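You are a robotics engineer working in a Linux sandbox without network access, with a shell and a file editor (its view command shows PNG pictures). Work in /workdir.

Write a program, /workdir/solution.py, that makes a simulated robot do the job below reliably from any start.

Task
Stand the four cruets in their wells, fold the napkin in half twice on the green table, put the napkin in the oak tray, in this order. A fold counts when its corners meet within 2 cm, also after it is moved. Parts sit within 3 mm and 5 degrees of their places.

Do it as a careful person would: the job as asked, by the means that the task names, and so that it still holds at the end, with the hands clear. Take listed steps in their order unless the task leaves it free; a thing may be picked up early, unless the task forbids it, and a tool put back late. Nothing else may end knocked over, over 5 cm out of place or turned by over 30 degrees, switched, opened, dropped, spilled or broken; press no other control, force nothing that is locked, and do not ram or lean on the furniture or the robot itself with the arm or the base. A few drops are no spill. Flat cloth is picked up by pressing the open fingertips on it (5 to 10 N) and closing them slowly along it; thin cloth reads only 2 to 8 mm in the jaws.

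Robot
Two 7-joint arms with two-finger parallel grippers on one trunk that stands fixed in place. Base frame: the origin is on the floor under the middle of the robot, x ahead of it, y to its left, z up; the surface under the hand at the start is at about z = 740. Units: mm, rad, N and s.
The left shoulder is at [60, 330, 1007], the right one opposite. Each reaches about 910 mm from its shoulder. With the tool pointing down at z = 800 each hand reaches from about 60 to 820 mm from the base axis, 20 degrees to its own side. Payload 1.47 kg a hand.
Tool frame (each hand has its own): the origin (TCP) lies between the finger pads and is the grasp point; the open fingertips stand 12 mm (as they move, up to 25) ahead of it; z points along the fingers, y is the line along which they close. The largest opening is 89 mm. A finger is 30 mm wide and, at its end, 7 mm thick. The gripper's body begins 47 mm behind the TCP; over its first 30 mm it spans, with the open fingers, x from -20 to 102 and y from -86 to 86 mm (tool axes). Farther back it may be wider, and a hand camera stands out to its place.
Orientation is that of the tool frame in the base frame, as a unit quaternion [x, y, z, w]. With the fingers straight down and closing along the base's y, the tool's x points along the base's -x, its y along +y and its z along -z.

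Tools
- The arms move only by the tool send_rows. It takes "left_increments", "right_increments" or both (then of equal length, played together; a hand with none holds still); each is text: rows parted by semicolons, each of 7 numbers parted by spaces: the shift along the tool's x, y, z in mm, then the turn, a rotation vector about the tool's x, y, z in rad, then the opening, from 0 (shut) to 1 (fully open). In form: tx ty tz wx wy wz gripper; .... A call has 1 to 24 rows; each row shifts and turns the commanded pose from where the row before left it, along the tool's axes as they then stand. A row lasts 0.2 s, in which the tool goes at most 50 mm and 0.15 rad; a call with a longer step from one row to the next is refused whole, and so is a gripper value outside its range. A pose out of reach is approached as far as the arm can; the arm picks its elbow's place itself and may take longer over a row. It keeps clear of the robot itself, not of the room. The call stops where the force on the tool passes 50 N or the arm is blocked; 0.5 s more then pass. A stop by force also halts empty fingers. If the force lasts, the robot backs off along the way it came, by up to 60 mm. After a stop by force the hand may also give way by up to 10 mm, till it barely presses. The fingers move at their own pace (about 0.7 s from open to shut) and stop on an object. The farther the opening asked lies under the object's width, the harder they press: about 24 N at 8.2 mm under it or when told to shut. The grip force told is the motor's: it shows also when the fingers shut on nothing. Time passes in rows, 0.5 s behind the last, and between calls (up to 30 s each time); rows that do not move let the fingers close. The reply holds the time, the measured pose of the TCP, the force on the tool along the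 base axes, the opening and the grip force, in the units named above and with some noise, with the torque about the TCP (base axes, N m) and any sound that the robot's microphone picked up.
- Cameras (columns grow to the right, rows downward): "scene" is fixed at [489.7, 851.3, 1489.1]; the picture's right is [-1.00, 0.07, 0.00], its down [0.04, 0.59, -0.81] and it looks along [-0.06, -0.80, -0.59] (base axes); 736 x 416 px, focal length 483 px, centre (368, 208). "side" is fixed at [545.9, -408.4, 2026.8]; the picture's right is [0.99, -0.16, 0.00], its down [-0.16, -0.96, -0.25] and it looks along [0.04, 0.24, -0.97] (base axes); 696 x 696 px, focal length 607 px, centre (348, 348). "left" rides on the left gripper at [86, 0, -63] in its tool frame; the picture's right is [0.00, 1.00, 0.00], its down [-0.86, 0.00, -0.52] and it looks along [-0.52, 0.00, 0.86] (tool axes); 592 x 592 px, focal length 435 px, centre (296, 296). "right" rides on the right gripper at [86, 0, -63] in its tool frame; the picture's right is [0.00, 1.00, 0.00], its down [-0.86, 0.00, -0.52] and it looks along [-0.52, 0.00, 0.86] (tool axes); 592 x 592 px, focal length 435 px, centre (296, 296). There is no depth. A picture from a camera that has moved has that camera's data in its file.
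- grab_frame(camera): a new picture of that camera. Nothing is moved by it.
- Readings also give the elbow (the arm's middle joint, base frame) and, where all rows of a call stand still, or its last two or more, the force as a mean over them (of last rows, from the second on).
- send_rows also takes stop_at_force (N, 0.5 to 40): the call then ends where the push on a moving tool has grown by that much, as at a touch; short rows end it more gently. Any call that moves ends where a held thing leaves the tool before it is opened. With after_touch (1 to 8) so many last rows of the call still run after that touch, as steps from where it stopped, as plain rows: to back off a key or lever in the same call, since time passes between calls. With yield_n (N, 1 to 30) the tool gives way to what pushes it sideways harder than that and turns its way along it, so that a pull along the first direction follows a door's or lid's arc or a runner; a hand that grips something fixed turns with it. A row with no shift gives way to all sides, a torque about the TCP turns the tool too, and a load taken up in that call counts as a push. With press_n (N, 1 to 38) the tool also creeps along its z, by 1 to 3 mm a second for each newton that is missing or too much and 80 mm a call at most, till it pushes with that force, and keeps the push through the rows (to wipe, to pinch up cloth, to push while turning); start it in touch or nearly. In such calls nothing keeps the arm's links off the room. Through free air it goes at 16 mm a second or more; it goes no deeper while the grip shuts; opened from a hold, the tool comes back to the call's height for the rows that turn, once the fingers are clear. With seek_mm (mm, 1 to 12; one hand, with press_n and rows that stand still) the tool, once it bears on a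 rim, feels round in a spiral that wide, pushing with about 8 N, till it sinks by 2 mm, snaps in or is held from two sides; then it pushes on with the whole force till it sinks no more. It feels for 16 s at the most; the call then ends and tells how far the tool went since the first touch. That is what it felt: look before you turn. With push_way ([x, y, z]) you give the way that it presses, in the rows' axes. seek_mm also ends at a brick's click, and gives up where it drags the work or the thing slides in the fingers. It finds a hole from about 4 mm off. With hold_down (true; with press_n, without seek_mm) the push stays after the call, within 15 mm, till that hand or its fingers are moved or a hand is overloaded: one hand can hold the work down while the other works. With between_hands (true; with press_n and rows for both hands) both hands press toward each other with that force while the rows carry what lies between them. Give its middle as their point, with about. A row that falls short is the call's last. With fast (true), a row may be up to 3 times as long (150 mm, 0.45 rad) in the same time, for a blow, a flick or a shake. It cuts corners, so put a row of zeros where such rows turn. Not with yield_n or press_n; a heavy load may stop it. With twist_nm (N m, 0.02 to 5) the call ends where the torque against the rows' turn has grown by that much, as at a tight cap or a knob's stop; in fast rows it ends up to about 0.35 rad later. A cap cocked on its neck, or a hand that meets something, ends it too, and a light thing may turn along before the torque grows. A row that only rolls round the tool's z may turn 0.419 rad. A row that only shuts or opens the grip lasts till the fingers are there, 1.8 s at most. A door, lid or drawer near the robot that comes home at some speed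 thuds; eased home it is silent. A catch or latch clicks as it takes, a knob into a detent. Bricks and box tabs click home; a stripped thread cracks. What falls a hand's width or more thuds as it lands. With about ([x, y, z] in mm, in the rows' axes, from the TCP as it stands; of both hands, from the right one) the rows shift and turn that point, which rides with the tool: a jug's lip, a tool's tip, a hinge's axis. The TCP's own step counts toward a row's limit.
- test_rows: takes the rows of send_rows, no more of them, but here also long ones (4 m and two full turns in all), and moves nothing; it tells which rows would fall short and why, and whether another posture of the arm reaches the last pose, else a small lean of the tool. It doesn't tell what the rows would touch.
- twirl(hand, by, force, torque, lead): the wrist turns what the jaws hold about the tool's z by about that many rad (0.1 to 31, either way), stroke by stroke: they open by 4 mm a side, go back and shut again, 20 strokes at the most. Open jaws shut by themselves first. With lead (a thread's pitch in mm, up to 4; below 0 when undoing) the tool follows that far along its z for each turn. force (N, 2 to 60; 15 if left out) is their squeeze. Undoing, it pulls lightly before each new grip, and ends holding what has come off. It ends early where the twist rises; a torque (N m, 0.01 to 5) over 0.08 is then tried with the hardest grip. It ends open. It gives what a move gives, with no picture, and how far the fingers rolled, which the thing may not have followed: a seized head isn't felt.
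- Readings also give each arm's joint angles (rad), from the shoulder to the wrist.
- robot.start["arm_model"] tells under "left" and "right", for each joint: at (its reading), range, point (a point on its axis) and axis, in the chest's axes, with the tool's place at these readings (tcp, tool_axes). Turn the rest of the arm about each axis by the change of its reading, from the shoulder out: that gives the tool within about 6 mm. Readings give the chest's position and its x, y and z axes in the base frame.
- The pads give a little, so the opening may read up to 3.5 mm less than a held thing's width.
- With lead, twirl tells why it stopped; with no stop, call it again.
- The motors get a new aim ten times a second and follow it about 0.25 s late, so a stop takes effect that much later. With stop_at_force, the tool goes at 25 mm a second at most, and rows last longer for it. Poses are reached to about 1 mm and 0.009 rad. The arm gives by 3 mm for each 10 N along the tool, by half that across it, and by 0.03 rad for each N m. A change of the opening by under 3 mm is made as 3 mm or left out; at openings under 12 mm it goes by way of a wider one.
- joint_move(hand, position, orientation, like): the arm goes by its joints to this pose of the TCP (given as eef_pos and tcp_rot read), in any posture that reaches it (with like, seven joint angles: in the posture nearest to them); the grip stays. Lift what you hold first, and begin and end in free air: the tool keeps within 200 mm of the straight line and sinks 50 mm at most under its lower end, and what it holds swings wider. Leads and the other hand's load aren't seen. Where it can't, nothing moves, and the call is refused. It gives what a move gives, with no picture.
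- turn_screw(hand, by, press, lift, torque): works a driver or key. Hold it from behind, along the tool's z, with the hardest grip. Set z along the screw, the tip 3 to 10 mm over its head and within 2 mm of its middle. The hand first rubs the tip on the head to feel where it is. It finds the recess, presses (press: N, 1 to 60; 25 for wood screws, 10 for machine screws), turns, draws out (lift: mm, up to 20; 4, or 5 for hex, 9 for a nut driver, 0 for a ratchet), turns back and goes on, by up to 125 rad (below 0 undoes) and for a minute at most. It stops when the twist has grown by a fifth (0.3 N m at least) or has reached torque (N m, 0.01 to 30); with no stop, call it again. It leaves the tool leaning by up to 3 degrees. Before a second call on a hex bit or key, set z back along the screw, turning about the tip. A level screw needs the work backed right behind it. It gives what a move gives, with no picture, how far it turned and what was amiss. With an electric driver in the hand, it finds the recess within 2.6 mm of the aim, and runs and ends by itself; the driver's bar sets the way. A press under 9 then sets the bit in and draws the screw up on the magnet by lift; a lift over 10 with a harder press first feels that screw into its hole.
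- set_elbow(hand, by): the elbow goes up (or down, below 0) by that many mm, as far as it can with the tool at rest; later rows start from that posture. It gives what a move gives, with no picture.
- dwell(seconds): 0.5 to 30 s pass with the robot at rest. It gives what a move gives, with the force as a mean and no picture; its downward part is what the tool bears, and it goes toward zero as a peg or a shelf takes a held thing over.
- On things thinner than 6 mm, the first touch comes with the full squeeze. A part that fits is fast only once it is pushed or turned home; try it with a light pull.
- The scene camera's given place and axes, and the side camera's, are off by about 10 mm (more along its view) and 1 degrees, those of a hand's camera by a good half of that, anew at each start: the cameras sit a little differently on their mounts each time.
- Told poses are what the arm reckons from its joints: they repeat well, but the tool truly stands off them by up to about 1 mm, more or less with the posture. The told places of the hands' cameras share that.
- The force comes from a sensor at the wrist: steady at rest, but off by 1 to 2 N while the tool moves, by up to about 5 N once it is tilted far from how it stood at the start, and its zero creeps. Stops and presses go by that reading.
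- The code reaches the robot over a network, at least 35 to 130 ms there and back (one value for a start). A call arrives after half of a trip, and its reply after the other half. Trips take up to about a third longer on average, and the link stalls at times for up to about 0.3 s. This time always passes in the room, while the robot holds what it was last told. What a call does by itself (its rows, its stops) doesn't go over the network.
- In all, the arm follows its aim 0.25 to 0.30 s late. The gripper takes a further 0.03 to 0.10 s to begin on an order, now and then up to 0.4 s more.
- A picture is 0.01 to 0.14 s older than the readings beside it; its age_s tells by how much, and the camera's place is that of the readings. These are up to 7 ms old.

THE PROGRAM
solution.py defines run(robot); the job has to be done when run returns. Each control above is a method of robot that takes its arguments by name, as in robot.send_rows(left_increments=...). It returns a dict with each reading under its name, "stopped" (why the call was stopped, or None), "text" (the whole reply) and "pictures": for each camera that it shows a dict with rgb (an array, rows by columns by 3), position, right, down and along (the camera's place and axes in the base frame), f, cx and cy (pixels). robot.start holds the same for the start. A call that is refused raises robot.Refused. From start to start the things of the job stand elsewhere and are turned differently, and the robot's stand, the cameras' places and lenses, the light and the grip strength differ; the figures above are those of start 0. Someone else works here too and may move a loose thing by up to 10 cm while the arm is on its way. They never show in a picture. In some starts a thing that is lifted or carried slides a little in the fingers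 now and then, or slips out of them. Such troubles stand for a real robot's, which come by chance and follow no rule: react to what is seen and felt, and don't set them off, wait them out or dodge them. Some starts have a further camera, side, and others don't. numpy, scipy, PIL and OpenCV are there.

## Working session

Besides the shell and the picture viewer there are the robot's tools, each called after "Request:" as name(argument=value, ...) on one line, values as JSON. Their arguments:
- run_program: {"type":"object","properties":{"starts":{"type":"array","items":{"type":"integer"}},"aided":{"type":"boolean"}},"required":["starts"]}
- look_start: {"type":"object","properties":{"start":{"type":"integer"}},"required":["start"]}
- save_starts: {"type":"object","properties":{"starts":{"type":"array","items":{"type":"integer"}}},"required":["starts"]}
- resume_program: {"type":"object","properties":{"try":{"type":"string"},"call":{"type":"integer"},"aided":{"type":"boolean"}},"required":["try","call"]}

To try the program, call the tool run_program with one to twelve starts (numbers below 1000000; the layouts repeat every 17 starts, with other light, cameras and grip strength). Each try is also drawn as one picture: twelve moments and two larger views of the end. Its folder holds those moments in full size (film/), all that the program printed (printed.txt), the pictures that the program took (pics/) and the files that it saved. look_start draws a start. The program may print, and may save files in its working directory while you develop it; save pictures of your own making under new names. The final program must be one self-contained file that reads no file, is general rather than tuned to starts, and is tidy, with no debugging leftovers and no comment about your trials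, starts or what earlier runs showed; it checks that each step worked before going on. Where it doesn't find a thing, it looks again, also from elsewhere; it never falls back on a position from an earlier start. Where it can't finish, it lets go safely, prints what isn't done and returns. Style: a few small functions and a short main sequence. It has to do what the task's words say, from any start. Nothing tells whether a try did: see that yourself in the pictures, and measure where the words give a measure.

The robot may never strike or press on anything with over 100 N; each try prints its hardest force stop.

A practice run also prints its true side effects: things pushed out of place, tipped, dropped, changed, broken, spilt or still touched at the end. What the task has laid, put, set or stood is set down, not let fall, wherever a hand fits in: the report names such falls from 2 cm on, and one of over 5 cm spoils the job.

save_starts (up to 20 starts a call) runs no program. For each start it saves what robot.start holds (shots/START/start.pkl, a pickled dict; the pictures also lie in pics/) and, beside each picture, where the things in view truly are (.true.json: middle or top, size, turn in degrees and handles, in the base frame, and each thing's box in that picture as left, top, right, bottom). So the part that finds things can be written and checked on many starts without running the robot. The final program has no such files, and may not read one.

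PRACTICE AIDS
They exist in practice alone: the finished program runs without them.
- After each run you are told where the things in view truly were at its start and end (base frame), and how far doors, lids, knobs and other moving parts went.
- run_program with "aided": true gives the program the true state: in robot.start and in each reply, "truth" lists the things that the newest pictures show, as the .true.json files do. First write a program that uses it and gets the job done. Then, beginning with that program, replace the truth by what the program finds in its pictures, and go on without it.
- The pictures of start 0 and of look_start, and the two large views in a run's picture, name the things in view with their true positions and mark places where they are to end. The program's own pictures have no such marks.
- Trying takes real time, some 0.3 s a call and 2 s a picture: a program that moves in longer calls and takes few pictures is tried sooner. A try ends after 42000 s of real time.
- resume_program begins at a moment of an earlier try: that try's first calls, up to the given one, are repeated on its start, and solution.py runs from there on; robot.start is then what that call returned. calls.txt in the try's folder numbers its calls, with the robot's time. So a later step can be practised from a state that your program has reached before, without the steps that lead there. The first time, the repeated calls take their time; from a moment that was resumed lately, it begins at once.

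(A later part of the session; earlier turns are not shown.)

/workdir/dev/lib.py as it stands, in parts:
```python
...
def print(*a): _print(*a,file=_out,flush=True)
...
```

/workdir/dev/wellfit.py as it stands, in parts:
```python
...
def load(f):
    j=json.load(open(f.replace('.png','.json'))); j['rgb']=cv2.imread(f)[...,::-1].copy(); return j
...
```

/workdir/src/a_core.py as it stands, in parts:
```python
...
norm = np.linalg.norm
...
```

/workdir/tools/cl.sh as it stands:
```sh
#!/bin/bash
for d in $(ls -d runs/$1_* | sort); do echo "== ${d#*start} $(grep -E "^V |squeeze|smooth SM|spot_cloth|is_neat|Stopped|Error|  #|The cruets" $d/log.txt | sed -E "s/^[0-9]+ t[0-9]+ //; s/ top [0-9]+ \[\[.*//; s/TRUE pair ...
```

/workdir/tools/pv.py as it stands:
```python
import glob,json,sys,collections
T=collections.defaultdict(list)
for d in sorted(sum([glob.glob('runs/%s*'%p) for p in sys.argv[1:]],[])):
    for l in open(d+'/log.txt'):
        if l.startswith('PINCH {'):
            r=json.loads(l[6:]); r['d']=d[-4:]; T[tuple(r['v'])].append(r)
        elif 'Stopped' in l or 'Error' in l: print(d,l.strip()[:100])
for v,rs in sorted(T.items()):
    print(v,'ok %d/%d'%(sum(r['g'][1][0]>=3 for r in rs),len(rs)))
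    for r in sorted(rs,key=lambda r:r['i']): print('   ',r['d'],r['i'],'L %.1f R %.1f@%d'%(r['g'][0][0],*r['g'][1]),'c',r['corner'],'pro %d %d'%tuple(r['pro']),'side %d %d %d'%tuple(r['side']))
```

Request:
run_program(starts=[3516,3518,3521,3523,3527,3540,3525,3528,3530,3533,3535,3538], aided=true)

```text
start 3516: the program ran to its end; ended at 404 s after 231 calls; force stops 0; side effects: none; picture: runs/063_start3516/film.png
truly, at the start (base frame, mm): salt shaker middle [550.0, 281.0, 771.0], turned -129.0 degrees; pepper shaker middle [653.0, 342.0, 773.0], turned 91.0 degrees; vinegar cruet middle [408.0, 330.0, 785.0], turned 124.0 degrees; oil cruet middle [737.0, 279.0, 785.0], turned -90.0 degrees; napkin middle [521.0, 6.0, 741.0], its own corners [[701.0, -150.0, 741.0], [675.0, 186.0, 741.0], [341.0, 160.0, 741.0], [363.0, -170.0, 741.0]], 100% lying open; green table top [695.0, -33.0, 740.0], turned 90.0 degrees; oak tray top [474.0, -330.0, 748.0], turned 90.0 degrees; oak tray middle [510.0, -330.0, 752.0], turned -90.0 degrees
truly, at the end (base frame, mm): salt shaker middle [550.0, 281.0, 771.0], turned -129.0 degrees; pepper shaker middle [653.0, 342.0, 773.0], turned 91.0 degrees; vinegar cruet middle [408.0, 330.0, 785.0], turned 124.0 degrees; oil cruet middle [737.0, 279.0, 785.0], turned -90.0 degrees; napkin middle [521.0, -8.0, 742.0], its own corners [[425.0, -156.0, 741.0], [458.0, 157.0, 741.0], [458.0, 161.0, 741.0], [425.0, -157.0, 741.0]], 49% lying open; green table top [695.0, -33.0, 740.0], turned 90.0 degrees; oak tray top [474.0, -330.0, 748.0], turned 90.0 degrees

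start 3518: the program ran to its end; ended at 468 s after 268 calls; force stops 0; side effects: none; picture: runs/063_start3518/film.png
truly, at the start (base frame, mm): salt shaker middle [389.0, 217.0, 771.0], turned 177.0 degrees; pepper shaker middle [458.0, 300.0, 773.0], turned -67.0 degrees; vinegar cruet middle [601.0, 383.0, 785.0], turned -100.0 degrees; oil cruet middle [683.0, 265.0, 785.0], turned 56.0 degrees; napkin middle [578.0, 68.0, 742.0], its own corners [[768.0, -73.0, 741.0], [723.0, 249.0, 741.0], [390.0, 204.0, 740.0], [432.0, -116.0, 741.0]], 98% lying open; green table top [745.0, -33.0, 740.0], turned 90.0 degrees; oak tray top [524.0, -330.0, 748.0], turned 90.0 degrees; oak tray middle [560.0, -330.0, 752.0], turned -90.0 degrees
truly, at the end (base frame, mm): salt shaker middle [389.0, 217.0, 771.0], turned 177.0 degrees; pepper shaker middle [458.0, 300.0, 773.0], turned -67.0 degrees; vinegar cruet middle [601.0, 383.0, 785.0], turned -100.0 degrees; oil cruet middle [683.0, 265.0, 785.0], turned 56.0 degrees; napkin middle [524.0, 20.0, 742.0], its own corners [[409.0, -121.0, 741.0], [486.0, 202.0, 741.0], [473.0, 192.0, 741.0], [407.0, -116.0, 742.0]], 51% lying open; green table top [745.0, -33.0, 740.0], turned 90.0 degrees; oak tray top [524.0, -330.0, 748.0], turned 90.0 degrees

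start 3521: the program ran to its end; ended at 440 s after 225 calls; force stops 0; side effects: none; picture: runs/063_start3521/film.png
truly, at the start (base frame, mm): salt shaker middle [296.0, 328.0, 771.0], turned -48.0 degrees; pepper shaker middle [296.0, 390.0, 773.0], turned -177.0 degrees; vinegar cruet middle [480.0, 376.0, 785.0], turned 64.0 degrees; oil cruet middle [706.0, 302.0, 785.0], turned 84.0 degrees; napkin middle [445.0, 82.0, 741.0], its own corners [[636.0, -60.0, 741.0], [586.0, 273.0, 741.0], [254.0, 222.0, 741.0], [300.0, -105.0, 741.0]], 100% lying open; green table top [595.0, 17.0, 740.0], turned 90.0 degrees; oak tray top [374.0, -280.0, 748.0], turned 90.0 degrees; oak tray middle [410.0, -280.0, 752.0], turned -90.0 degrees
truly, at the end (base frame, mm): salt shaker middle [296.0, 328.0, 771.0], turned -48.0 degrees; pepper shaker middle [296.0, 390.0, 773.0], turned -177.0 degrees; vinegar cruet middle [480.0, 376.0, 785.0], turned 64.0 degrees; oil cruet middle [706.0, 302.0, 785.0], turned 84.0 degrees; napkin middle [526.0, 45.0, 741.0], its own corners [[434.0, -116.0, 741.0], [465.0, 219.0, 741.0], [462.0, 215.0, 741.0], [432.0, -110.0, 742.0]], 50% lying open; green table top [595.0, 17.0, 740.0], turned 90.0 degrees; oak tray top [374.0, -280.0, 748.0], turned 90.0 degrees

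start 3523: the program ran to its end; ended at 386 s after 215 calls; force stops 0; side effects: none; picture: runs/063_start3523/film.png
truly, at the start (base frame, mm): salt shaker middle [575.0, 254.0, 771.0], turned 114.0 degrees; pepper shaker middle [456.0, 369.0, 773.0], turned 58.0 degrees; vinegar cruet middle [427.0, 229.0, 785.0], turned -125.0 degrees; oil cruet middle [605.0, 356.0, 785.0], turned -62.0 degrees; napkin middle [563.0, 6.0, 741.0], its own corners [[766.0, -120.0, 741.0], [689.0, 205.0, 741.0], [362.0, 130.0, 741.0], [435.0, -193.0, 741.0]], 100% lying open; green table top [745.0, -33.0, 740.0], turned 90.0 degrees; oak tray top [524.0, -330.0, 748.0], turned 90.0 degrees; oak tray middle [560.0, -330.0, 752.0], turned -90.0 degrees
truly, at the end (base frame, mm): salt shaker middle [575.0, 254.0, 771.0], turned 114.0 degrees; pepper shaker middle [456.0, 369.0, 773.0], turned 58.0 degrees; vinegar cruet middle [427.0, 229.0, 785.0], turned -125.0 degrees; oil cruet middle [605.0, 356.0, 785.0], turned -62.0 degrees; napkin middle [538.0, 11.0, 742.0], its own corners [[439.0, -149.0, 741.0], [474.0, 181.0, 741.0], [473.0, 180.0, 741.0], [435.0, -131.0, 741.0]], 50% lying open; green table top [745.0, -33.0, 740.0], turned 90.0 degrees; oak tray top [524.0, -330.0, 748.0], turned 90.0 degrees

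start 3527: the program ran to its end; ended at 379 s after 214 calls; force stops 0; side effects: none; picture: runs/063_start3527/film.png
truly, at the start (base frame, mm): salt shaker middle [315.0, 330.0, 771.0], turned -113.0 degrees; pepper shaker middle [484.0, 406.0, 773.0], turned 5.0 degrees; vinegar cruet middle [437.0, 273.0, 785.0], turned 61.0 degrees; oil cruet middle [549.0, 380.0, 785.0], turned -164.0 degrees; napkin middle [428.0, 4.0, 741.0], its own corners [[613.0, -146.0, 741.0], [577.0, 188.0, 741.0], [243.0, 152.0, 741.0], [275.0, -177.0, 741.0]], 100% lying open; green table top [595.0, -33.0, 740.0], turned 90.0 degrees; oak tray middle [410.0, -330.0, 752.0], turned -90.0 degrees; tray leaflet middle [802.0, -276.0, 873.0], turned -79.0 degrees
truly, at the end (base frame, mm): salt shaker middle [315.0, 330.0, 771.0], turned -113.0 degrees; pepper shaker middle [484.0, 406.0, 773.0], turned 5.0 degrees; vinegar cruet middle [437.0, 273.0, 785.0], turned 61.0 degrees; oil cruet middle [549.0, 380.0, 785.0], turned -164.0 degrees; napkin middle [508.0, 3.0, 741.0], its own corners [[405.0, -151.0, 741.0], [449.0, 178.0, 741.0], [445.0, 172.0, 741.0], [405.0, -137.0, 742.0]], 51% lying open; green table top [595.0, -33.0, 740.0], turned 90.0 degrees; oak tray top [374.0, -330.0, 748.0], turned 90.0 degrees

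start 3540: the program ran to its end; ended at 479 s after 253 calls; force stops 0; side effects: none; picture: runs/063_start3540/film.png
truly, at the start (base frame, mm): salt shaker middle [575.0, 254.0, 771.0], turned 114.0 degrees; pepper shaker middle [456.0, 369.0, 773.0], turned 58.0 degrees; vinegar cruet middle [427.0, 229.0, 785.0], turned -125.0 degrees; oil cruet middle [605.0, 356.0, 785.0], turned -62.0 degrees; napkin middle [563.0, 6.0, 741.0], its own corners [[766.0, -120.0, 741.0], [689.0, 205.0, 741.0], [362.0, 130.0, 741.0], [435.0, -193.0, 741.0]], 100% lying open; green table top [745.0, -33.0, 740.0], turned 90.0 degrees; oak tray top [524.0, -330.0, 748.0], turned 90.0 degrees; oak tray middle [560.0, -330.0, 752.0], turned -90.0 degrees
truly, at the end (base frame, mm): salt shaker middle [575.0, 254.0, 771.0], turned 114.0 degrees; pepper shaker middle [456.0, 369.0, 773.0], turned 58.0 degrees; vinegar cruet middle [427.0, 229.0, 785.0], turned -125.0 degrees; oil cruet middle [605.0, 356.0, 785.0], turned -62.0 degrees; napkin middle [539.0, 0.0, 741.0], its own corners [[438.0, -154.0, 741.0], [482.0, 172.0, 741.0], [479.0, 171.0, 741.0], [439.0, -154.0, 742.0]], 50% lying open; green table top [745.0, -33.0, 740.0], turned 90.0 degrees; oak tray top [524.0, -330.0, 748.0], turned 90.0 degrees

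start 3525: the program ran to its end; ended at 439 s after 233 calls; force stops 0; side effects: none; picture: runs/063_start3525/film.png
truly, at the start (base frame, mm): salt shaker middle [663.0, 227.0, 771.0], turned 57.0 degrees; pepper shaker middle [487.0, 255.0, 773.0], turned 172.0 degrees; vinegar cruet middle [361.0, 366.0, 785.0], turned -7.0 degrees; oil cruet middle [251.0, 401.0, 785.0], turned -129.0 degrees; napkin middle [408.0, 55.0, 741.0], its own corners [[592.0, -96.0, 741.0], [558.0, 238.0, 741.0], [224.0, 204.0, 741.0], [254.0, -125.0, 741.0]], 100% lying open; green table top [595.0, -33.0, 740.0], turned 90.0 degrees; oak tray top [374.0, -330.0, 748.0], turned 90.0 degrees; oak tray middle [410.0, -330.0, 752.0], turned -90.0 degrees; tray leaflet middle [780.0, -297.0, 873.0], turned -95.0 degrees
truly, at the end (base frame, mm): salt shaker middle [663.0, 227.0, 771.0], turned 57.0 degrees; pepper shaker middle [487.0, 255.0, 773.0], turned 172.0 degrees; vinegar cruet middle [361.0, 366.0, 785.0], turned -7.0 degrees; oil cruet middle [251.0, 401.0, 785.0], turned -129.0 degrees; napkin middle [520.0, 3.0, 741.0], its own corners [[429.0, -159.0, 741.0], [452.0, 175.0, 741.0], [450.0, 174.0, 741.0], [429.0, -156.0, 742.0]], 51% lying open; green table top [595.0, -33.0, 740.0], turned 90.0 degrees; oak tray top [374.0, -330.0, 748.0], turned 90.0 degrees

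start 3528: the program ran to its end; ended at 459 s after 260 calls; force stops 0; side effects: none; picture: runs/063_start3528/film.png
truly, at the start (base frame, mm): salt shaker middle [593.0, 268.0, 771.0], turned 111.0 degrees; pepper shaker middle [343.0, 316.0, 773.0], turned -168.0 degrees; vinegar cruet middle [490.0, 387.0, 785.0], turned 0.0 degrees; oil cruet middle [766.0, 340.0, 785.0], turned -51.0 degrees; napkin middle [447.0, 63.0, 741.0], its own corners [[642.0, -75.0, 741.0], [583.0, 256.0, 741.0], [254.0, 198.0, 741.0], [307.0, -129.0, 741.0]], 100% lying open; green table top [645.0, -33.0, 740.0], turned 90.0 degrees; oak tray top [424.0, -330.0, 748.0], turned 90.0 degrees; oak tray middle [460.0, -330.0, 752.0], turned -90.0 degrees
truly, at the end (base frame, mm): salt shaker middle [593.0, 268.0, 771.0], turned 111.0 degrees; pepper shaker middle [343.0, 316.0, 773.0], turned -168.0 degrees; vinegar cruet middle [490.0, 387.0, 785.0], turned 0.0 degrees; oil cruet middle [766.0, 340.0, 785.0], turned -51.0 degrees; napkin middle [513.0, -2.0, 742.0], its own corners [[419.0, -152.0, 741.0], [431.0, 151.0, 741.0], [431.0, 154.0, 741.0], [420.0, -149.0, 742.0]], 49% lying open; green table top [645.0, -33.0, 740.0], turned 90.0 degrees; oak tray top [424.0, -330.0, 748.0], turned 90.0 degrees

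start 3530: the program ran to its end; ended at 421 s after 229 calls; force stops 0; side effects: none; picture: runs/063_start3530/film.png
truly, at the start (base frame, mm): salt shaker middle [424.0, 228.0, 771.0], turned 151.0 degrees; pepper shaker middle [724.0, 218.0, 773.0], turned 13.0 degrees; vinegar cruet middle [520.0, 232.0, 785.0], turned 95.0 degrees; oil cruet middle [713.0, 292.0, 785.0], turned -131.0 degrees; napkin middle [518.0, 11.0, 741.0], its own corners [[707.0, -134.0, 741.0], [661.0, 200.0, 741.0], [329.0, 154.0, 741.0], [371.0, -174.0, 741.0]], 100% lying open; green table top [695.0, -33.0, 740.0], turned 90.0 degrees; oak tray top [474.0, -330.0, 748.0], turned 90.0 degrees; oak tray middle [510.0, -330.0, 752.0], turned -90.0 degrees
truly, at the end (base frame, mm): salt shaker middle [424.0, 228.0, 771.0], turned 151.0 degrees; pepper shaker middle [724.0, 218.0, 773.0], turned 13.0 degrees; vinegar cruet middle [520.0, 232.0, 785.0], turned 95.0 degrees; oil cruet middle [713.0, 292.0, 785.0], turned -131.0 degrees; napkin middle [516.0, 3.0, 741.0], its own corners [[416.0, -151.0, 741.0], [465.0, 181.0, 741.0], [463.0, 177.0, 741.0], [413.0, -143.0, 742.0]], 50% lying open; green table top [695.0, -33.0, 740.0], turned 90.0 degrees; oak tray top [474.0, -330.0, 748.0], turned 90.0 degrees

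start 3533: the program ran to its end; ended at 477 s after 269 calls; force stops 0; side effects: none; picture: runs/063_start3533/film.png
truly, at the start (base frame, mm): salt shaker middle [550.0, 281.0, 771.0], turned -129.0 degrees; pepper shaker middle [653.0, 342.0, 773.0], turned 91.0 degrees; vinegar cruet middle [408.0, 330.0, 785.0], turned 124.0 degrees; oil cruet middle [737.0, 279.0, 785.0], turned -90.0 degrees; napkin middle [521.0, 6.0, 741.0], its own corners [[701.0, -150.0, 741.0], [675.0, 186.0, 741.0], [341.0, 160.0, 741.0], [363.0, -170.0, 741.0]], 100% lying open; green table top [695.0, -33.0, 740.0], turned 90.0 degrees; oak tray top [474.0, -330.0, 748.0], turned 90.0 degrees; oak tray middle [510.0, -330.0, 752.0], turned -90.0 degrees; tray leaflet middle [841.0, -302.0, 873.0], turned -93.0 degrees
truly, at the end (base frame, mm): salt shaker middle [550.0, 281.0, 771.0], turned -129.0 degrees; pepper shaker middle [653.0, 342.0, 773.0], turned 91.0 degrees; vinegar cruet middle [408.0, 330.0, 785.0], turned 124.0 degrees; oil cruet middle [737.0, 279.0, 785.0], turned -90.0 degrees; napkin middle [514.0, 33.0, 742.0], its own corners [[385.0, -96.0, 741.0], [490.0, 211.0, 741.0], [488.0, 209.0, 741.0], [385.0, -96.0, 742.0]], 50% lying open; green table top [695.0, -33.0, 740.0], turned 90.0 degrees; oak tray top [474.0, -330.0, 748.0], turned 90.0 degrees

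start 3535: the program ran to its end; ended at 575 s after 328 calls; force stops 0; side effects: none; picture: runs/063_start3535/film.png
truly, at the start (base frame, mm): salt shaker middle [389.0, 217.0, 771.0], turned 177.0 degrees; pepper shaker middle [458.0, 300.0, 773.0], turned -67.0 degrees; vinegar cruet middle [601.0, 382.0, 785.0], turned -100.0 degrees; oil cruet middle [683.0, 264.0, 785.0], turned 56.0 degrees; napkin middle [578.0, 68.0, 742.0], its own corners [[768.0, -73.0, 741.0], [723.0, 249.0, 741.0], [390.0, 204.0, 740.0], [432.0, -116.0, 741.0]], 98% lying open; green table top [745.0, -33.0, 740.0], turned 90.0 degrees; oak tray top [524.0, -330.0, 748.0], turned 90.0 degrees; oak tray middle [560.0, -330.0, 752.0], turned -90.0 degrees
truly, at the end (base frame, mm): salt shaker middle [389.0, 217.0, 771.0], turned 177.0 degrees; pepper shaker middle [458.0, 300.0, 773.0], turned -67.0 degrees; vinegar cruet middle [601.0, 382.0, 785.0], turned -100.0 degrees; oil cruet middle [683.0, 264.0, 785.0], turned 56.0 degrees; napkin middle [534.0, -2.0, 742.0], its own corners [[420.0, -148.0, 741.0], [497.0, 176.0, 741.0], [489.0, 170.0, 741.0], [420.0, -129.0, 741.0]], 49% lying open; green table top [745.0, -33.0, 740.0], turned 90.0 degrees; oak tray top [524.0, -330.0, 748.0], turned 90.0 degrees

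start 3538: the program ran to its end; ended at 390 s after 210 calls; force stops 0; side effects: none; picture: runs/063_start3538/film.png
truly, at the start (base frame, mm): salt shaker middle [296.0, 328.0, 771.0], turned -48.0 degrees; pepper shaker middle [296.0, 390.0, 773.0], turned -177.0 degrees; vinegar cruet middle [480.0, 376.0, 785.0], turned 64.0 degrees; oil cruet middle [706.0, 302.0, 785.0], turned 84.0 degrees; napkin middle [445.0, 82.0, 741.0], its own corners [[636.0, -60.0, 741.0], [586.0, 273.0, 741.0], [254.0, 222.0, 741.0], [300.0, -105.0, 741.0]], 100% lying open; green table top [595.0, 17.0, 740.0], turned 90.0 degrees; oak tray top [374.0, -280.0, 748.0], turned 90.0 degrees; oak tray middle [410.0, -280.0, 752.0], turned -90.0 degrees
truly, at the end (base frame, mm): salt shaker middle [296.0, 328.0, 771.0], turned -48.0 degrees; pepper shaker middle [296.0, 390.0, 773.0], turned -177.0 degrees; vinegar cruet middle [480.0, 376.0, 785.0], turned 64.0 degrees; oil cruet middle [706.0, 302.0, 785.0], turned 84.0 degrees; napkin middle [515.0, 48.0, 742.0], its own corners [[416.0, -110.0, 741.0], [455.0, 221.0, 741.0], [454.0, 220.0, 741.0], [411.0, -94.0, 741.0]], 50% lying open; green table top [595.0, 17.0, 740.0], turned 90.0 degrees; oak tray top [374.0, -280.0, 748.0], turned 90.0 degrees
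```

```bash
cd /workdir && python3 tools/pv.py 063; for d in runs/063*; do echo ${d: -4} $(grep -o -E "smooth SM|^PINCH" $d/log.txt | sed 's/smooth SM/s/;s/PINCH/P/' | tr -d '\n'); done
```

```text
(22, 14, 8, 48, 6, 0) ok 17/24
    3516 0 L 3.0 R 3.0@18 c 7.8 pro 0 -2 side -1 -3 -2
    3523 0 L 2.7 R 1.9@20 c 9.4 pro -3 -1 side 0 -1 0
    3525 0 L 3.1 R 3.9@28 c 8.4 pro -3 -1 side 0 0 -1
    3533 0 L 2.6 R 4.0@28 c 8.3 pro 0 -2 side 1 0 0
    3521 1 L 3.2 R 4.4@21 c 10.2 pro -1 -1 side -1 -2 0
    3530 1 L 2.8 R 3.9@28 c 7.9 pro -1 1 side -2 -3 -2
    3538 1 L 2.9 R 4.0@28 c 7.6 pro -1 -1 side 0 -1 1
    3540 1 L 3.2 R 4.5@16 c 10.2 pro -1 1 side -1 -3 -3
    3518 2 L 2.9 R 2.9@15 c 6.1 pro -6 -4 side -2 0 -1
    3527 2 L 2.9 R 13.0@21 c 11.6 pro -2 -2 side -3 -9 -5
    3528 2 L 2.4 R 2.0@28 c 14.7 pro -2 1 side 3 1 1
    3535 2 L 1.9 R 3.2@28 c 8.9 pro -2 1 side -6 -4 -5
    3516 3 L 1.9 R 2.2@21 c 5.8 pro -2 -4 side -57 -63 -59
    3523 3 L 3.2 R 12.7@22 c 10.1 pro -2 -6 side 1 -4 -2
    3525 3 L 2.9 R 3.6@28 c 11.5 pro -1 0 side -1 -2 0
    3533 3 L 2.6 R 11.9@23 c 12.5 pro -2 1 side -8 -7 -7
    3521 4 L 3.2 R 3.9@21 c 9.2 pro -5 0 side -1 0 -1
    3530 4 L 3.1 R 12.9@28 c 8.1 pro -1 -8 side -1 -7 -5
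    3538 4 L 3.3 R 12.3@24 c 8.3 pro -2 -4 side -1 -4 -2
    3540 4 L 2.9 R 3.5@17 c 12.2 pro -1 0 side 6 4 5
    3518 5 L 2.1 R 2.9@22 c 12.7 pro -12 -1 side -3 3 0
    3527 5 L 3.2 R 13.0@21 c 11.2 pro -3 -3 side -4 -9 -5
    3528 5 L 2.7 R 2.0@18 c 10.9 pro -2 0 side -1 -3 -2
    3535 5 L 3.2 R 1.9@25 c 6.7 pro -8 -1 side -2 -4 0
(22, 14, 8, 66, 9, 0) ok 22/24
    3518 0 L 4.8 R 12.7@22 c 8.1 pro -3 -1 side -3 1 -2
    3527 0 L 3.2 R 11.9@20 c 9.8 pro -1 -2 side -2 -3 -2
    3528 0 L 4.1 R 2.7@11 c 9.1 pro -1 -2 side -1 -2 -1
    3535 0 L 3.5 R 6.8@17 c 5.4 pro -1 -2 side -1 1 1
    3516 1 L 3.3 R 11.8@20 c 10.9 pro 0 -2 side -1 -9 -4
    3523 1 L 3.2 R 3.2@22 c 9.2 pro -4 -1 side 0 0 0
    3525 1 L 2.9 R 3.6@28 c 7.7 pro -2 -1 side -1 -1 0
    3533 1 L 2.6 R 3.6@28 c 8.7 pro -1 0 side -1 -2 -1
    3521 2 L 2.8 R 3.7@21 c 9.7 pro -1 0 side -2 -3 0
    3530 2 L 2.8 R 3.1@28 c 9.1 pro -1 0 side -4 -4 -2
    3538 2 L 2.9 R 3.3@28 c 7.8 pro -2 0 side -1 -1 1
    3540 2 L 3.2 R 3.2@21 c 9.9 pro -1 1 side 0 -2 -2
    3518 3 L 4.8 R 3.2@18 c 9.9 pro -5 -1 side 1 4 2
    3527 3 L 3.2 R 13.0@19 c 10.7 pro -3 -2 side -4 -8 -6
    3528 3 L 3.1 R 3.1@26 c 8.6 pro -5 0 side -1 -1 -1
    3535 3 L 11.9 R 3.5@28 c 8.3 pro -7 3 side -1 3 1
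    3516 4 L 10.0 R 5.2@21 c 14.3 pro -5 -1 side -42 -39 -40
    3523 4 L 2.7 R 2.7@21 c 11.4 pro -2 -6 side 0 -7 -3
    3525 4 L 2.9 R 3.1@28 c 10.2 pro -3 0 side -1 -2 -1
    3533 4 L 3.3 R 12.5@25 c 11.8 pro -2 0 side -3 -3 -4
    3521 5 L 3.2 R 11.3@20 c 10.7 pro -3 0 side -3 -1 -1
    3530 5 L 11.5 R 11.2@28 c 8.5 pro -1 -4 side -4 -6 -5
    3538 5 L 2.9 R 12.3@25 c 11.0 pro 0 -5 side -2 -6 -4
    3540 5 L 3.2 R 3.5@20 c 11.5 pro -6 0 side -2 -1 1
(22, 14, 16, 48, 6, 0) ok 18/24
    3521 0 L 2.8 R 4.4@21 c 10.6 pro -1 -2 side 0 -1 -1
    3530 0 L 3.1 R 3.9@28 c 9.8 pro -2 -2 side -1 -2 -3
    3538 0 L 3.3 R 4.0@28 c 10.1 pro -2 -2 side 1 1 0
    3540 0 L 3.2 R 4.5@21 c 8.4 pro -2 -2 side 3 1 2
    3518 1 L 3.2 R 2.1@22 c 6.9 pro -7 1 side -4 1 -1
    3527 1 L 3.2 R 11.9@17 c 14.0 pro -2 0 side -1 -1 0
    3528 1 L 2.4 R 2.7@27 c 12.4 pro -1 0 side -4 -4 -3
    3535 1 L 0.0 R 1.9@28 c 15.1 pro 0 0 side -3 -3 -3
    3516 2 L 3.0 R 13.3@20 c 8.3 pro -2 -1 side -51 -55 -52
    3523 2 L 3.2 R 2.7@22 c 10.4 pro -3 0 side -1 -2 -1
    3525 2 L 2.9 R 3.6@28 c 15.3 pro -1 1 side 1 -2 -3
    3533 2 L 2.6 R 2.0@24 c 12.5 pro 0 0 side -1 -2 -1
    3521 3 L 3.2 R 3.2@21 c 14.9 pro -3 1 side 1 2 3
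    3530 3 L 2.5 R 3.1@20 c 7.4 pro -6 -3 side -4 -3 -3
    3538 3 L 2.9 R 3.3@28 c 12.7 pro -2 0 side -1 -2 -2
    3540 3 L 3.2 R 3.8@21 c 16.0 pro -1 1 side -2 -4 -3
    3518 4 L 1.5 R 3.2@22 c 11.9 pro -3 -1 side 2 2 2
    3527 4 L 2.9 R 13.0@21 c 10.5 pro -5 -4 side -2 -6 -7
    3528 4 L 2.7 R 3.7@28 c 16.2 pro -2 1 side 0 -3 1
    3535 4 L 1.9 R 1.9@23 c 8.3 pro -11 1 side -5 0 -2
    3516 5 L 1.9 R 13.7@20 c 12.2 pro -1 0 side -26 -29 -29
    3523 5 L 2.7 R 13.2@22 c 9.4 pro -2 -8 side 1 -6 -3
    3525 5 L 2.9 R 3.9@28 c 10.2 pro -2 -1 side -2 -3 -2
    3533 5 L 2.6 R 3.6@28 c 14.7 pro -1 1 side 7 7 6
3516 PPPPPsP
3518 sPPPsPPsP
3521 PPPsPPP
3523 PPPPPP
3525 PPsPPPP
3527 PPPPPP
3528 PsPsPPsPP
3530 PPPPPsP
3533 PPPssPPsP
3535 sPsPssPsPsPsP
3538 PPPPPP
3540 PPPsPsPP
```

```bash
cd /workdir && cat tools/pm.py; grep -E "spot_cloth|PINCH|smooth" runs/063_start3516/log.txt | cut -c1-230
```

```text
import glob,json,sys
from PIL import Image,ImageOps,ImageDraw
rs=[]
for d in sorted(glob.glob('runs/%s*'%sys.argv[1])):
    for l in open(d+'/log.txt'):
        if l.startswith('PINCH {'):
            r=json.loads(l[6:]); r['d']=d
            if r['i']<=int(sys.argv[2]): rs.append(r)
rs.sort(key=lambda r:r['g'][1][0])
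W=Image.new('RGB',(6*300,((len(rs)+5)//6)*240))
for i,r in enumerate(rs):
    im=Image.open(r['d']+'/pk_a%d_right.png'%r['i']).convert('RGB').rotate(180).crop((216,185,376,313)).resize((300,240),Image.BICUBIC)
    im=ImageOps.autocontrast(im.point(lambda v:int(255*(v/255)**0.55)),preserve_tone=True)
    ImageDraw.Draw(im).text((2,2),'%s %d R%.1f %s side %s'%(r['d'][-4:],r['i'],r['g'][1][0],r['v'][:3],r['side'][:2]),fill='yellow'); W.paste(im,(i%6*300,i//6*240))
W.save('/tmp/m.png')
29 t37 spot_cloth [[703, -149], [677, 176], [341, 159], [363, -172]] [326. 337. 332. 340.] 0.88 TRUE pairs 339 335 all 475 top 752 [[701, -150], [675, 186], [341, 160], [363, -170]]
48 t77 spot_cloth [[587, -160], [587, 178], [422, 178], [418, -160]] [338. 166. 339. 169.] 0.91 TRUE pairs 4 1 all 339 top 744 [[420, -160], [422, 179], [422, 179], [418, -157]]
PINCH {"i": 0, "v": [22, 14, 8, 48, 6, 0], "pro": [0.0, -2.0], "corner": 7.8, "side": [-1.0, -3.0, -2.0], "g": [[3.0, 22], [3.0, 18]]}
75 t134 spot_cloth [[586, -162], [593, 172], [429, 176], [419, -157]] [334. 164. 333. 167.] 0.93 TRUE pairs 14 2 all 333 top 752 [[417, -156], [428, 175], [428, 177], [415, -142]]
PINCH {"i": 1, "v": [22, 14, 8, 66, 9, 0], "pro": [-0.0, -2.0], "corner": 10.9, "side": [-1.0, -9.0, -4.0], "g": [[3.3, 20], [11.8, 20]]}
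99 t177 spot_cloth [[589, -213], [595, 110], [433, 110], [418, -211]] [322. 162. 321. 172.] 0.53 TRUE pairs 8 2 all 337 top 751 [[420, -156], [439, 180], [437, 180], [419, -148]]
101 t179 spot_cloth [[588, -218], [595, 140], [434, 137], [416, -219]] [358. 161. 356. 171.] 0.54 TRUE pairs 8 2 all 337 top 751 [[420, -156], [439, 180], [437, 180], [419, -148]]
PINCH {"i": 2, "v": [22, 14, 16, 48, 6, 0], "pro": [-2.0, -1.0], "corner": 8.3, "side": [-51.0, -55.0, -52.0], "g": [[3.0, 21], [13.3, 20]]}
125 t220 spot_cloth [[587, -218], [603, 111], [438, 112], [419, -220]] [330. 165. 332. 168.] 0.54 TRUE pairs 12 2 all 322 top 761 [[423, -155], [446, 166], [444, 166], [420, -143]]
PINCH {"i": 3, "v": [22, 14, 8, 48, 6, 0], "pro": [-2.0, -4.0], "corner": 5.8, "side": [-57.0, -63.0, -59.0], "g": [[1.9, 16], [2.2, 21]]}
150 t272 spot_cloth [[581, -218], [607, 143], [428, 147], [435, -219]] [362. 179. 366. 145.] 0.72 TRUE pairs 2 6 all 290 top 770 [[419, -138], [435, 150], [430, 146], [418, -139]]
PINCH {"i": 4, "v": [22, 14, 8, 66, 9, 0], "pro": [-5.0, -1.0], "corner": 14.3, "side": [-42.0, -39.0, -40.0], "g": [[10.0, 18], [5.2, 21]]}
176 t325 spot_cloth [[578, -211], [617, 138], [445, 157], [435, -210]] [352. 172. 367. 142.] 0.73 TRUE pairs 1 6 all 305 top 762 [[416, -144], [450, 152], [450, 158], [417, -145]]
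188 t342 smooth SM
193 t348 spot_cloth [[580, -211], [615, 141], [447, 159], [416, -211]] [353. 169. 372. 164.] 0.83 TRUE pairs 1 6 all 312 top 760 [[418, -148], [449, 155], [449, 161], [418, -149]]
PINCH {"i": 5, "v": [22, 14, 16, 48, 6, 0], "pro": [-1.0, 0.0], "corner": 12.2, "side": [-26.0, -29.0, -29.0], "g": [[1.9, 20], [13.7, 20]]}
219 t404 spot_cloth [[590, -212], [613, 143], [457, 160], [421, -211]] [355. 157. 372. 169.] 0.78 TRUE pairs 1 4 all 320 top 758 [[425, -156], [458, 157], [458, 161], [425, -157]]
```

```bash
cd /workdir && ls runs/063_start3516/pics | head -40 | tr '\n' ' '; sed -n 80,140p src/b_view.py; python3 - <<'EOF'
import glob,json,sys
from PIL import Image,ImageOps,ImageDraw
rs=[]
for d in sorted(glob.glob('runs/063*')):
    for l in open(d+'/log.txt'):
        if l.startswith('PINCH {'):
            r=json.loads(l[6:]); r['d']=d
            if r['g'][1][0]>5 and abs(r['side'][0])<10: rs.append(r)
W=Image.new('RGB',(6*300,((len(rs)+5)//6)*300))
for i,r in enumerate(rs):
    im=Image.open(r['d']+'/pk_a%d_right.png'%r['i']).convert('RGB').rotate(180).crop((196,155,396,355)).resize((300,300),Image.BICUBIC)
    im=ImageOps.autocontrast(im.point(lambda v:int(255*(v/255)**0.55)),preserve_tone=True)
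    ImageDraw.Draw(im).text((2,2),'%s %d R%.1f %s side %s'%(r['d'][-4:],r['i'],r['g'][1][0],r['v'][2:4],r['side'][:2]),fill='yellow'); W.paste(im,(i%6*300,i//6*300))
W.save('/tmp/m.png')
EOF
```

```text
000_left.json 000_left.png 000_right.json 000_right.png 000_scene.json 000_scene.png 000_side.json 000_side.png 012_right.json 012_right.png 017_right.json 017_right.png 019_right.json 019_right.png 022_right.json 022_right.png 024_right.json 024_right.png 026_right.json 026_right.png 029_right.json 029_right.png 035_right.json 035_right.png 060_right.json 060_right.png 080_right.json 080_right.png 086_right.json 086_right.png 098_right.json 098_right.png 112_right.json 112_right.png 117_right.json 117_right.png 128_right.json 128_right.png 130_right.json 130_right.png 
```

View /tmp/m.png

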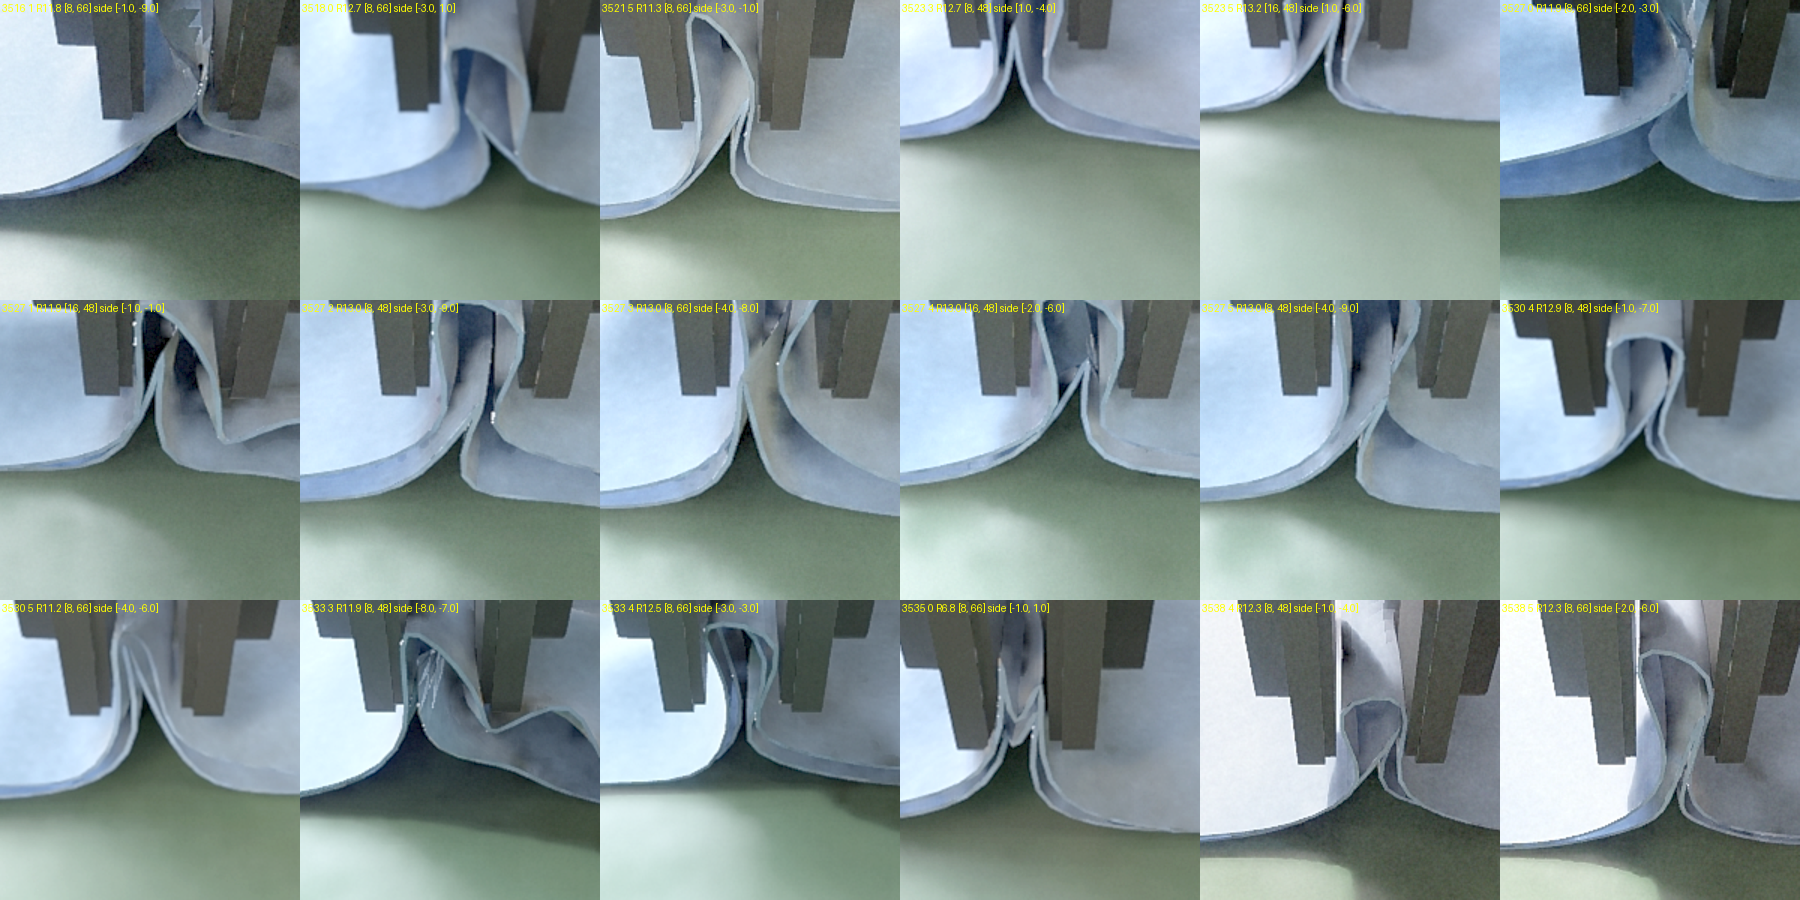

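```bash
cd /workdir && ls runs/063_start3516/pics/*right.png | wc -l; cat src/c_tray.py | sed -n 1,45p; python3 - <<'EOF'
import json
M=json.load(open('runs/063_start3516/meta.json'))
print([(m['call'],m['tag']) for m in M])
EOF
grep -n "grab_frame" runs/063_start3516/calls.txt | head -30 | cut -c1-70 | tr '\n' ';'; ls tools
```

```text
30


def grid(centre, half, step):
    """Points of a level square around a point, as rows (along x) by columns (along y)."""
    steps = np.arange(-half, half + step / 2, step)
    return centre + np.stack(np.broadcast_arrays(steps[:, None], steps, 0.0), axis=-1)


def circle(count):
    return np.array([unit(angle) for angle in np.arange(count) * 360 / count])


def on_tray(tray, ahead, left, z):
    """A point given from the middle of the tray (x, y, yaw), whose wells lie ahead."""
    return at(tray, z) + unit(tray[2]) * ahead + unit(tray[2] + 90) * left


def well_of(tray, cruet):
    return on_tray(tray, WELLS_AHEAD, cruet.well, RIM)


def ground_at(tray, points):
    """The height of what things at these points stand on."""
    offsets = points[..., :2] - tray[:2]
    inside = [abs(offsets @ unit(tray[2] + 90 * side)[:2]) < TRAY_SIZE[side] / 2 for side in (0, 1)]
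    return np.where(np.all(inside, axis=0), FLOOR, TABLE)


def rims(tray, cruets=CRUETS, count=48):
    ring = circle(count)
    return (np.concatenate([well_of(tray, cruet) + ring * (cruet.radius + 1) for cruet in cruets]),
            np.tile(ring, (len(cruets), 1)))


def darkest_inside(view, points, normals, half, step):
    """The shift that puts an outline around something darker, and how well it does."""
    shifts = grid(np.zeros(3), half, step).reshape(-1, 1, 3)
    inside, outside = (view.colours(points + shifts + normals * side * 2).mean(axis=-1) for side in (-1, 1))
    score = np.nan_to_num(np.clip(outside - inside, -0.25, 0.25)).mean(axis=1)
    return shifts[score.argmax(), 0], score.max()


def spot_rectangle(view, feature, size, z, yaws):
    """The rectangle in which feature(colours) stands out most from its border: how much, and (x, y, yaw)."""
    points, patch = grid(at(view.cast(view.centre, z), z), 450, 5.0), grid(np.zeros(3), 280, 5.0)
[(10, 'measure_tray/find_tray'), (14, 'measure_tray'), (16, 'measure_tray'), (18, 'measure_tray'), (20, 'measure_tray'), (22, 'measure_tray'), (24, 'measure_tray'), (29, 'find_napkin'), (48, 'find_napkin'), (75, 'find_napkin'), (99, 'find_napkin'), (101, 'find_napkin'), (125, 'find_napkin'), (150, 'find_napkin'), (176, 'find_napkin'), (193, 'find_napkin'), (219, 'find_napkin')]
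10:10 12.0 s grab_frame;14:14 15.9 s grab_frame;16:16 19.2 s grab_frame;18:18 22.2 s grab_frame;20:20 23.7 s grab_frame;22:22 26.8 s grab_frame;24:24 30.0 s grab_frame;29:29 36.9 s grab_frame;48:48 76.9 s grab_frame;63:63 107.7 s grab_frame;67:67 118.4 s grab_frame;77:77 133.7 s grab_frame;89:89 154.8 s grab_frame;93:93 162.5 s grab_frame;103:103 177.3 s grab_frame;105:105 178.9 s grab_frame;117:117 199.4 s grab_frame;121:121 205.2 s grab_frame;131:131 220.4 s grab_frame;144:144 250.3 s grab_frame;148:148 256.3 s grab_frame;158:158 271.9 s grab_frame;172:172 301.5 s grab_frame;176:176 308.8 s grab_frame;186:186 324.8 s grab_frame;203:203 348.6 s grab_frame;217:217 383.8 s grab_frame;221:221 389.6 s grab_frame;231:231 404.4 s grab_frame;build.sh
cl.sh
crop.py
ex.sh
held.py
lay.py
mont.py
mount.py
nth.sh
pics.py
pin.py
pm.py
pv.py
res.sh
seq.py
spots.py
summ.py
```

```bash
cd /workdir && sed -n 45,62p src/c_tray.py; ls runs/063_start3516/pics/*right.png | xargs -n1 basename | tr '\n' ' '; cat tools/spots.py | head -40; python3 - <<'EOF'
import glob
from PIL import Image
fs=sorted(glob.glob('runs/063_start3516/pics/*right.png'))
print(len(fs))
W=Image.new('RGB',(3*592,592))
for i,k in enumerate((9,12,15)):
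    W.paste(Image.open(fs[k]).convert('RGB').rotate(180),(i*592,0)); print(fs[k])
W.save('/tmp/m.png')
EOF
```

```text
    points, patch = grid(at(view.cast(view.centre, z), z), 450, 5.0), grid(np.zeros(3), 280, 5.0)
    values, best = np.nan_to_num(feature(view.colours(points))), (-np.inf,)
    for yaw in yaws:
        out = np.maximum(abs(patch @ unit(yaw)) - size[0] / 2, abs(patch @ unit(yaw + 90)) - size[1] / 2)
        inner, border = out < 0, (out > 5) & (out < 35)
        score = cv2.filter2D(values, -1, inner / inner.sum() - border / border.sum(), borderType=cv2.BORDER_CONSTANT)
        best = max(best, (score.max(), *points.reshape(-1, 3)[score.argmax()][:2], yaw))
    return best[0], np.array(best[1:])


def tray_outline(view, tray):
    """The tray's edges against the table: the foot of the sides that face the camera, the top of the others."""
    parts = []
    for side in range(4):
        out, along = unit(tray[2] + 90 * side), unit(tray[2] + 90 * side + 90)
        middle = at(tray, RIM) + out * TRAY_SIZE[side % 2] / 2
        middle[2] = TABLE if (view.eye - middle) @ out > 0 else RIM
        points = middle + np.outer(np.linspace(-0.45, 0.45, 30) * TRAY_SIZE[1 - side % 2], along)
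000_right.png 012_right.png 017_right.png 019_right.png 022_right.png 024_right.png 026_right.png 029_right.png 035_right.png 060_right.png 080_right.png 086_right.png 098_right.png 112_right.png 117_right.png 128_right.png 130_right.png 144_right.png 149_right.png 160_right.png 175_right.png 179_right.png 190_right.png 206_right.png 210_right.png 221_right.png 239_right.png 255_right.png 259_right.png 270_right.png import sys; sys.path.insert(0,'/workdir/tools')
from lay import things
import numpy as np, cv2
N=['salt shaker','pepper shaker','vinegar cruet','oil cruet']
for s in range(17):
    th=things(s); tray=np.array(th['oak trayT']['top'][:2])+[36,0]; poly=np.array(th['napkin']['own_corners'],np.float32)[:,:2].copy()
    C=[np.array(th[n]['centre'][:2]) for n in N]; out=[]
    for i in range(4):
        dR=np.linalg.norm(C[i]-[60,-330]); dL=np.linalg.norm(C[i]-[60,330])
        if dR<690: out.append('direct'); continue
        best=None
        for x in range(200,760,10):
            for y in range(-200,400,10):
                p=np.array([x,y],float)
                if np.linalg.norm(p-[60,-330])>690 or not 280<np.linalg.norm(p-[60,330])<690 or x<tray[0]-205+35 or y>tray[1]+778-35 or y<tray[1]+120+50: continue
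                if cv2.pointPolygonTest(poly,(float(x),float(y)),True)>-28: continue
                if any(np.linalg.norm(p-c)<80 for c in C[i+1:]): continue
                d=np.linalg.norm(p-C[i])
                if best is None or d<best[0]: best=(d,x,y)
        out.append(f'L{dL:.0f}->{best[1:]}' if best else f'L{dL:.0f} NONE')
    print(s,tray,out)
30
runs/063_start3516/pics/060_right.png
runs/063_start3516/pics/098_right.png
runs/063_start3516/pics/128_right.png
```

View /tmp/m.png

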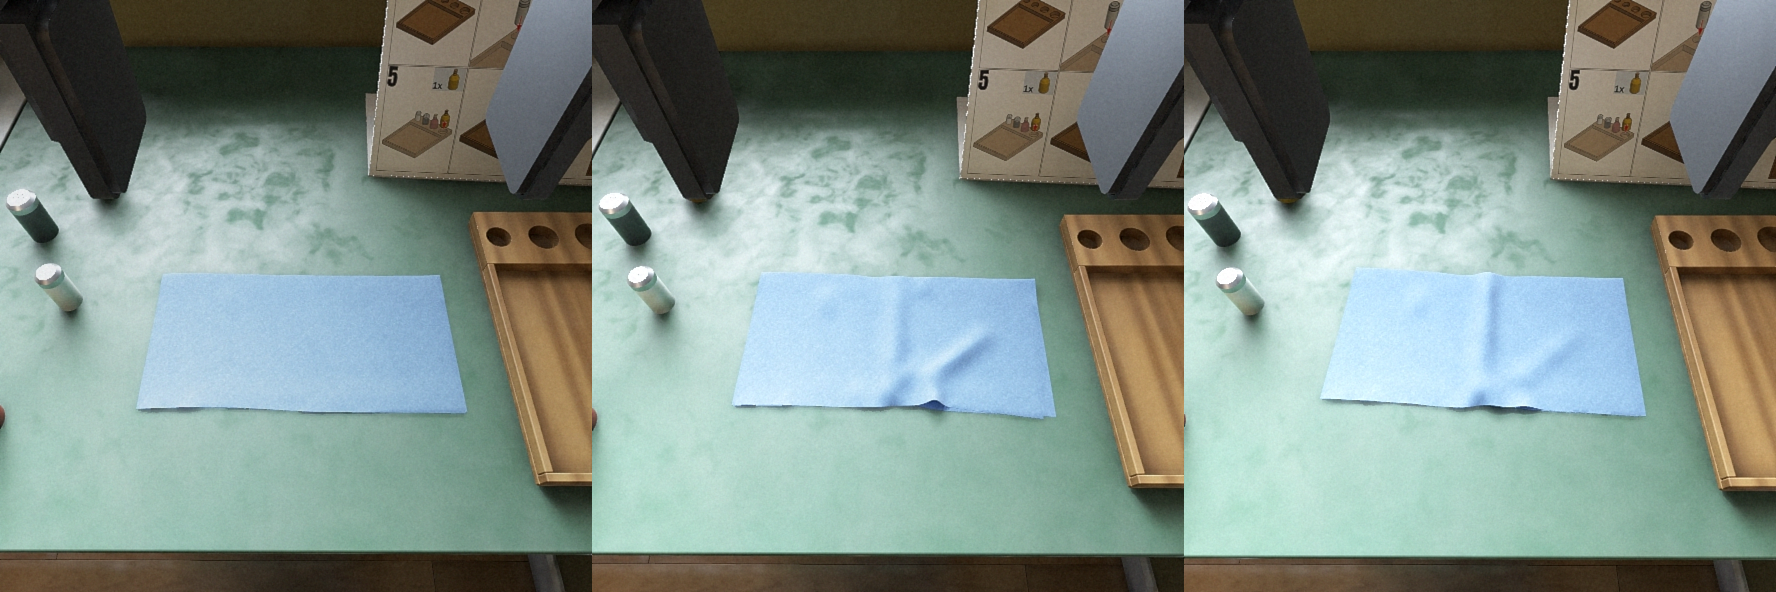

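```bash
cd /workdir && cat tools/pics.py | head -30; cat > tools/cs.py <<'EOF'
"""collect napkin views with truth"""
import glob,json,re,pickle,os,numpy as np
out=[]
for d in sorted(glob.glob('runs/0[3-9]*')):
    if not os.path.exists(d+'/meta.json') or not os.path.exists(d+'/log.txt'): continue
    M=json.load(open(d+'/meta.json'))
    P=[(f,json.load(open(f))) for f in sorted(glob.glob(d+'/pics/*_right.json'))]
    L={int(l.split()[0]):l for l in open(d+'/log.txt') if ' spot_cloth ' in l}
    for m in M:
        if 'find_napkin' not in m['tag'] or not m['truth']: continue
        t=[t for t in m['truth'] if t['name']=='napkin']
        if not t: continue
        from scipy.spatial.transform import Rotation as R
        eye=np.array(m['pos'])+R.from_quat(m['rot']).apply([86,0,-63])
        c=[(np.linalg.norm(np.array(j['position'])-eye),f) for f,j in P if 'position' in j]
        if not c: continue
        c.sort()
        if len(c)>1 and c[1][0]-c[0][0]<0.15 and c[0][0]<3: amb=True
        else: amb=False
        out.append(dict(d=d,call=m['call'],f=c[0][1],dist=c[0][0],amb=amb,mount=m['mount'],c=t[0]['own_corners'],top=t[0]['top_z'],log=L.get(m['call'],'')))
pickle.dump(out,open('/tmp/cs.pkl','wb')); print(len(out),sum(o['amb'] for o in out),np.percentile([o['dist'] for o in out],[5,50,95,100]))
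EOF
python3 tools/cs.py; cat runs/063_start3516/pics/128_right.json | head -c 600
```

```text
import json,glob,sys
def pics(run,tag,hand=None):
    out=[]
    for d in sorted(glob.glob(f'/workdir/runs/{run}')):
        try: M=json.load(open(d+'/meta.json'))
        except Exception: continue
        F={h:sorted(glob.glob(f'{d}/pics/*_{h}.png'),key=lambda f:int(f.split('/')[-1].split('_')[0]))[1:] for h in('left','right','scene')}
        for m in M:
            if not F[m['hand']]: continue
            m['file']=F[m['hand']].pop(0); m['dir']=d
            if m['tag'].startswith(tag) and hand in(None,m['hand']): out.append(m)
    return out
if __name__=='__main__':
    print(' '.join(m['file'].replace('/workdir/','') for m in pics(*sys.argv[1:])))
426 27 [0.28132272 0.62558399 1.18550831 2.7753065 ]
{"position": [290.7, 7.6, 1183.2], "right": [0.0006, 1.0, -0.0019], "down": [0.8536, 0.0004, 0.5209], "along": [0.5209, -0.0019, -0.8536], "f": 435.3, "cx": 296.0, "cy": 296.0, "age_s": 0.025}
```

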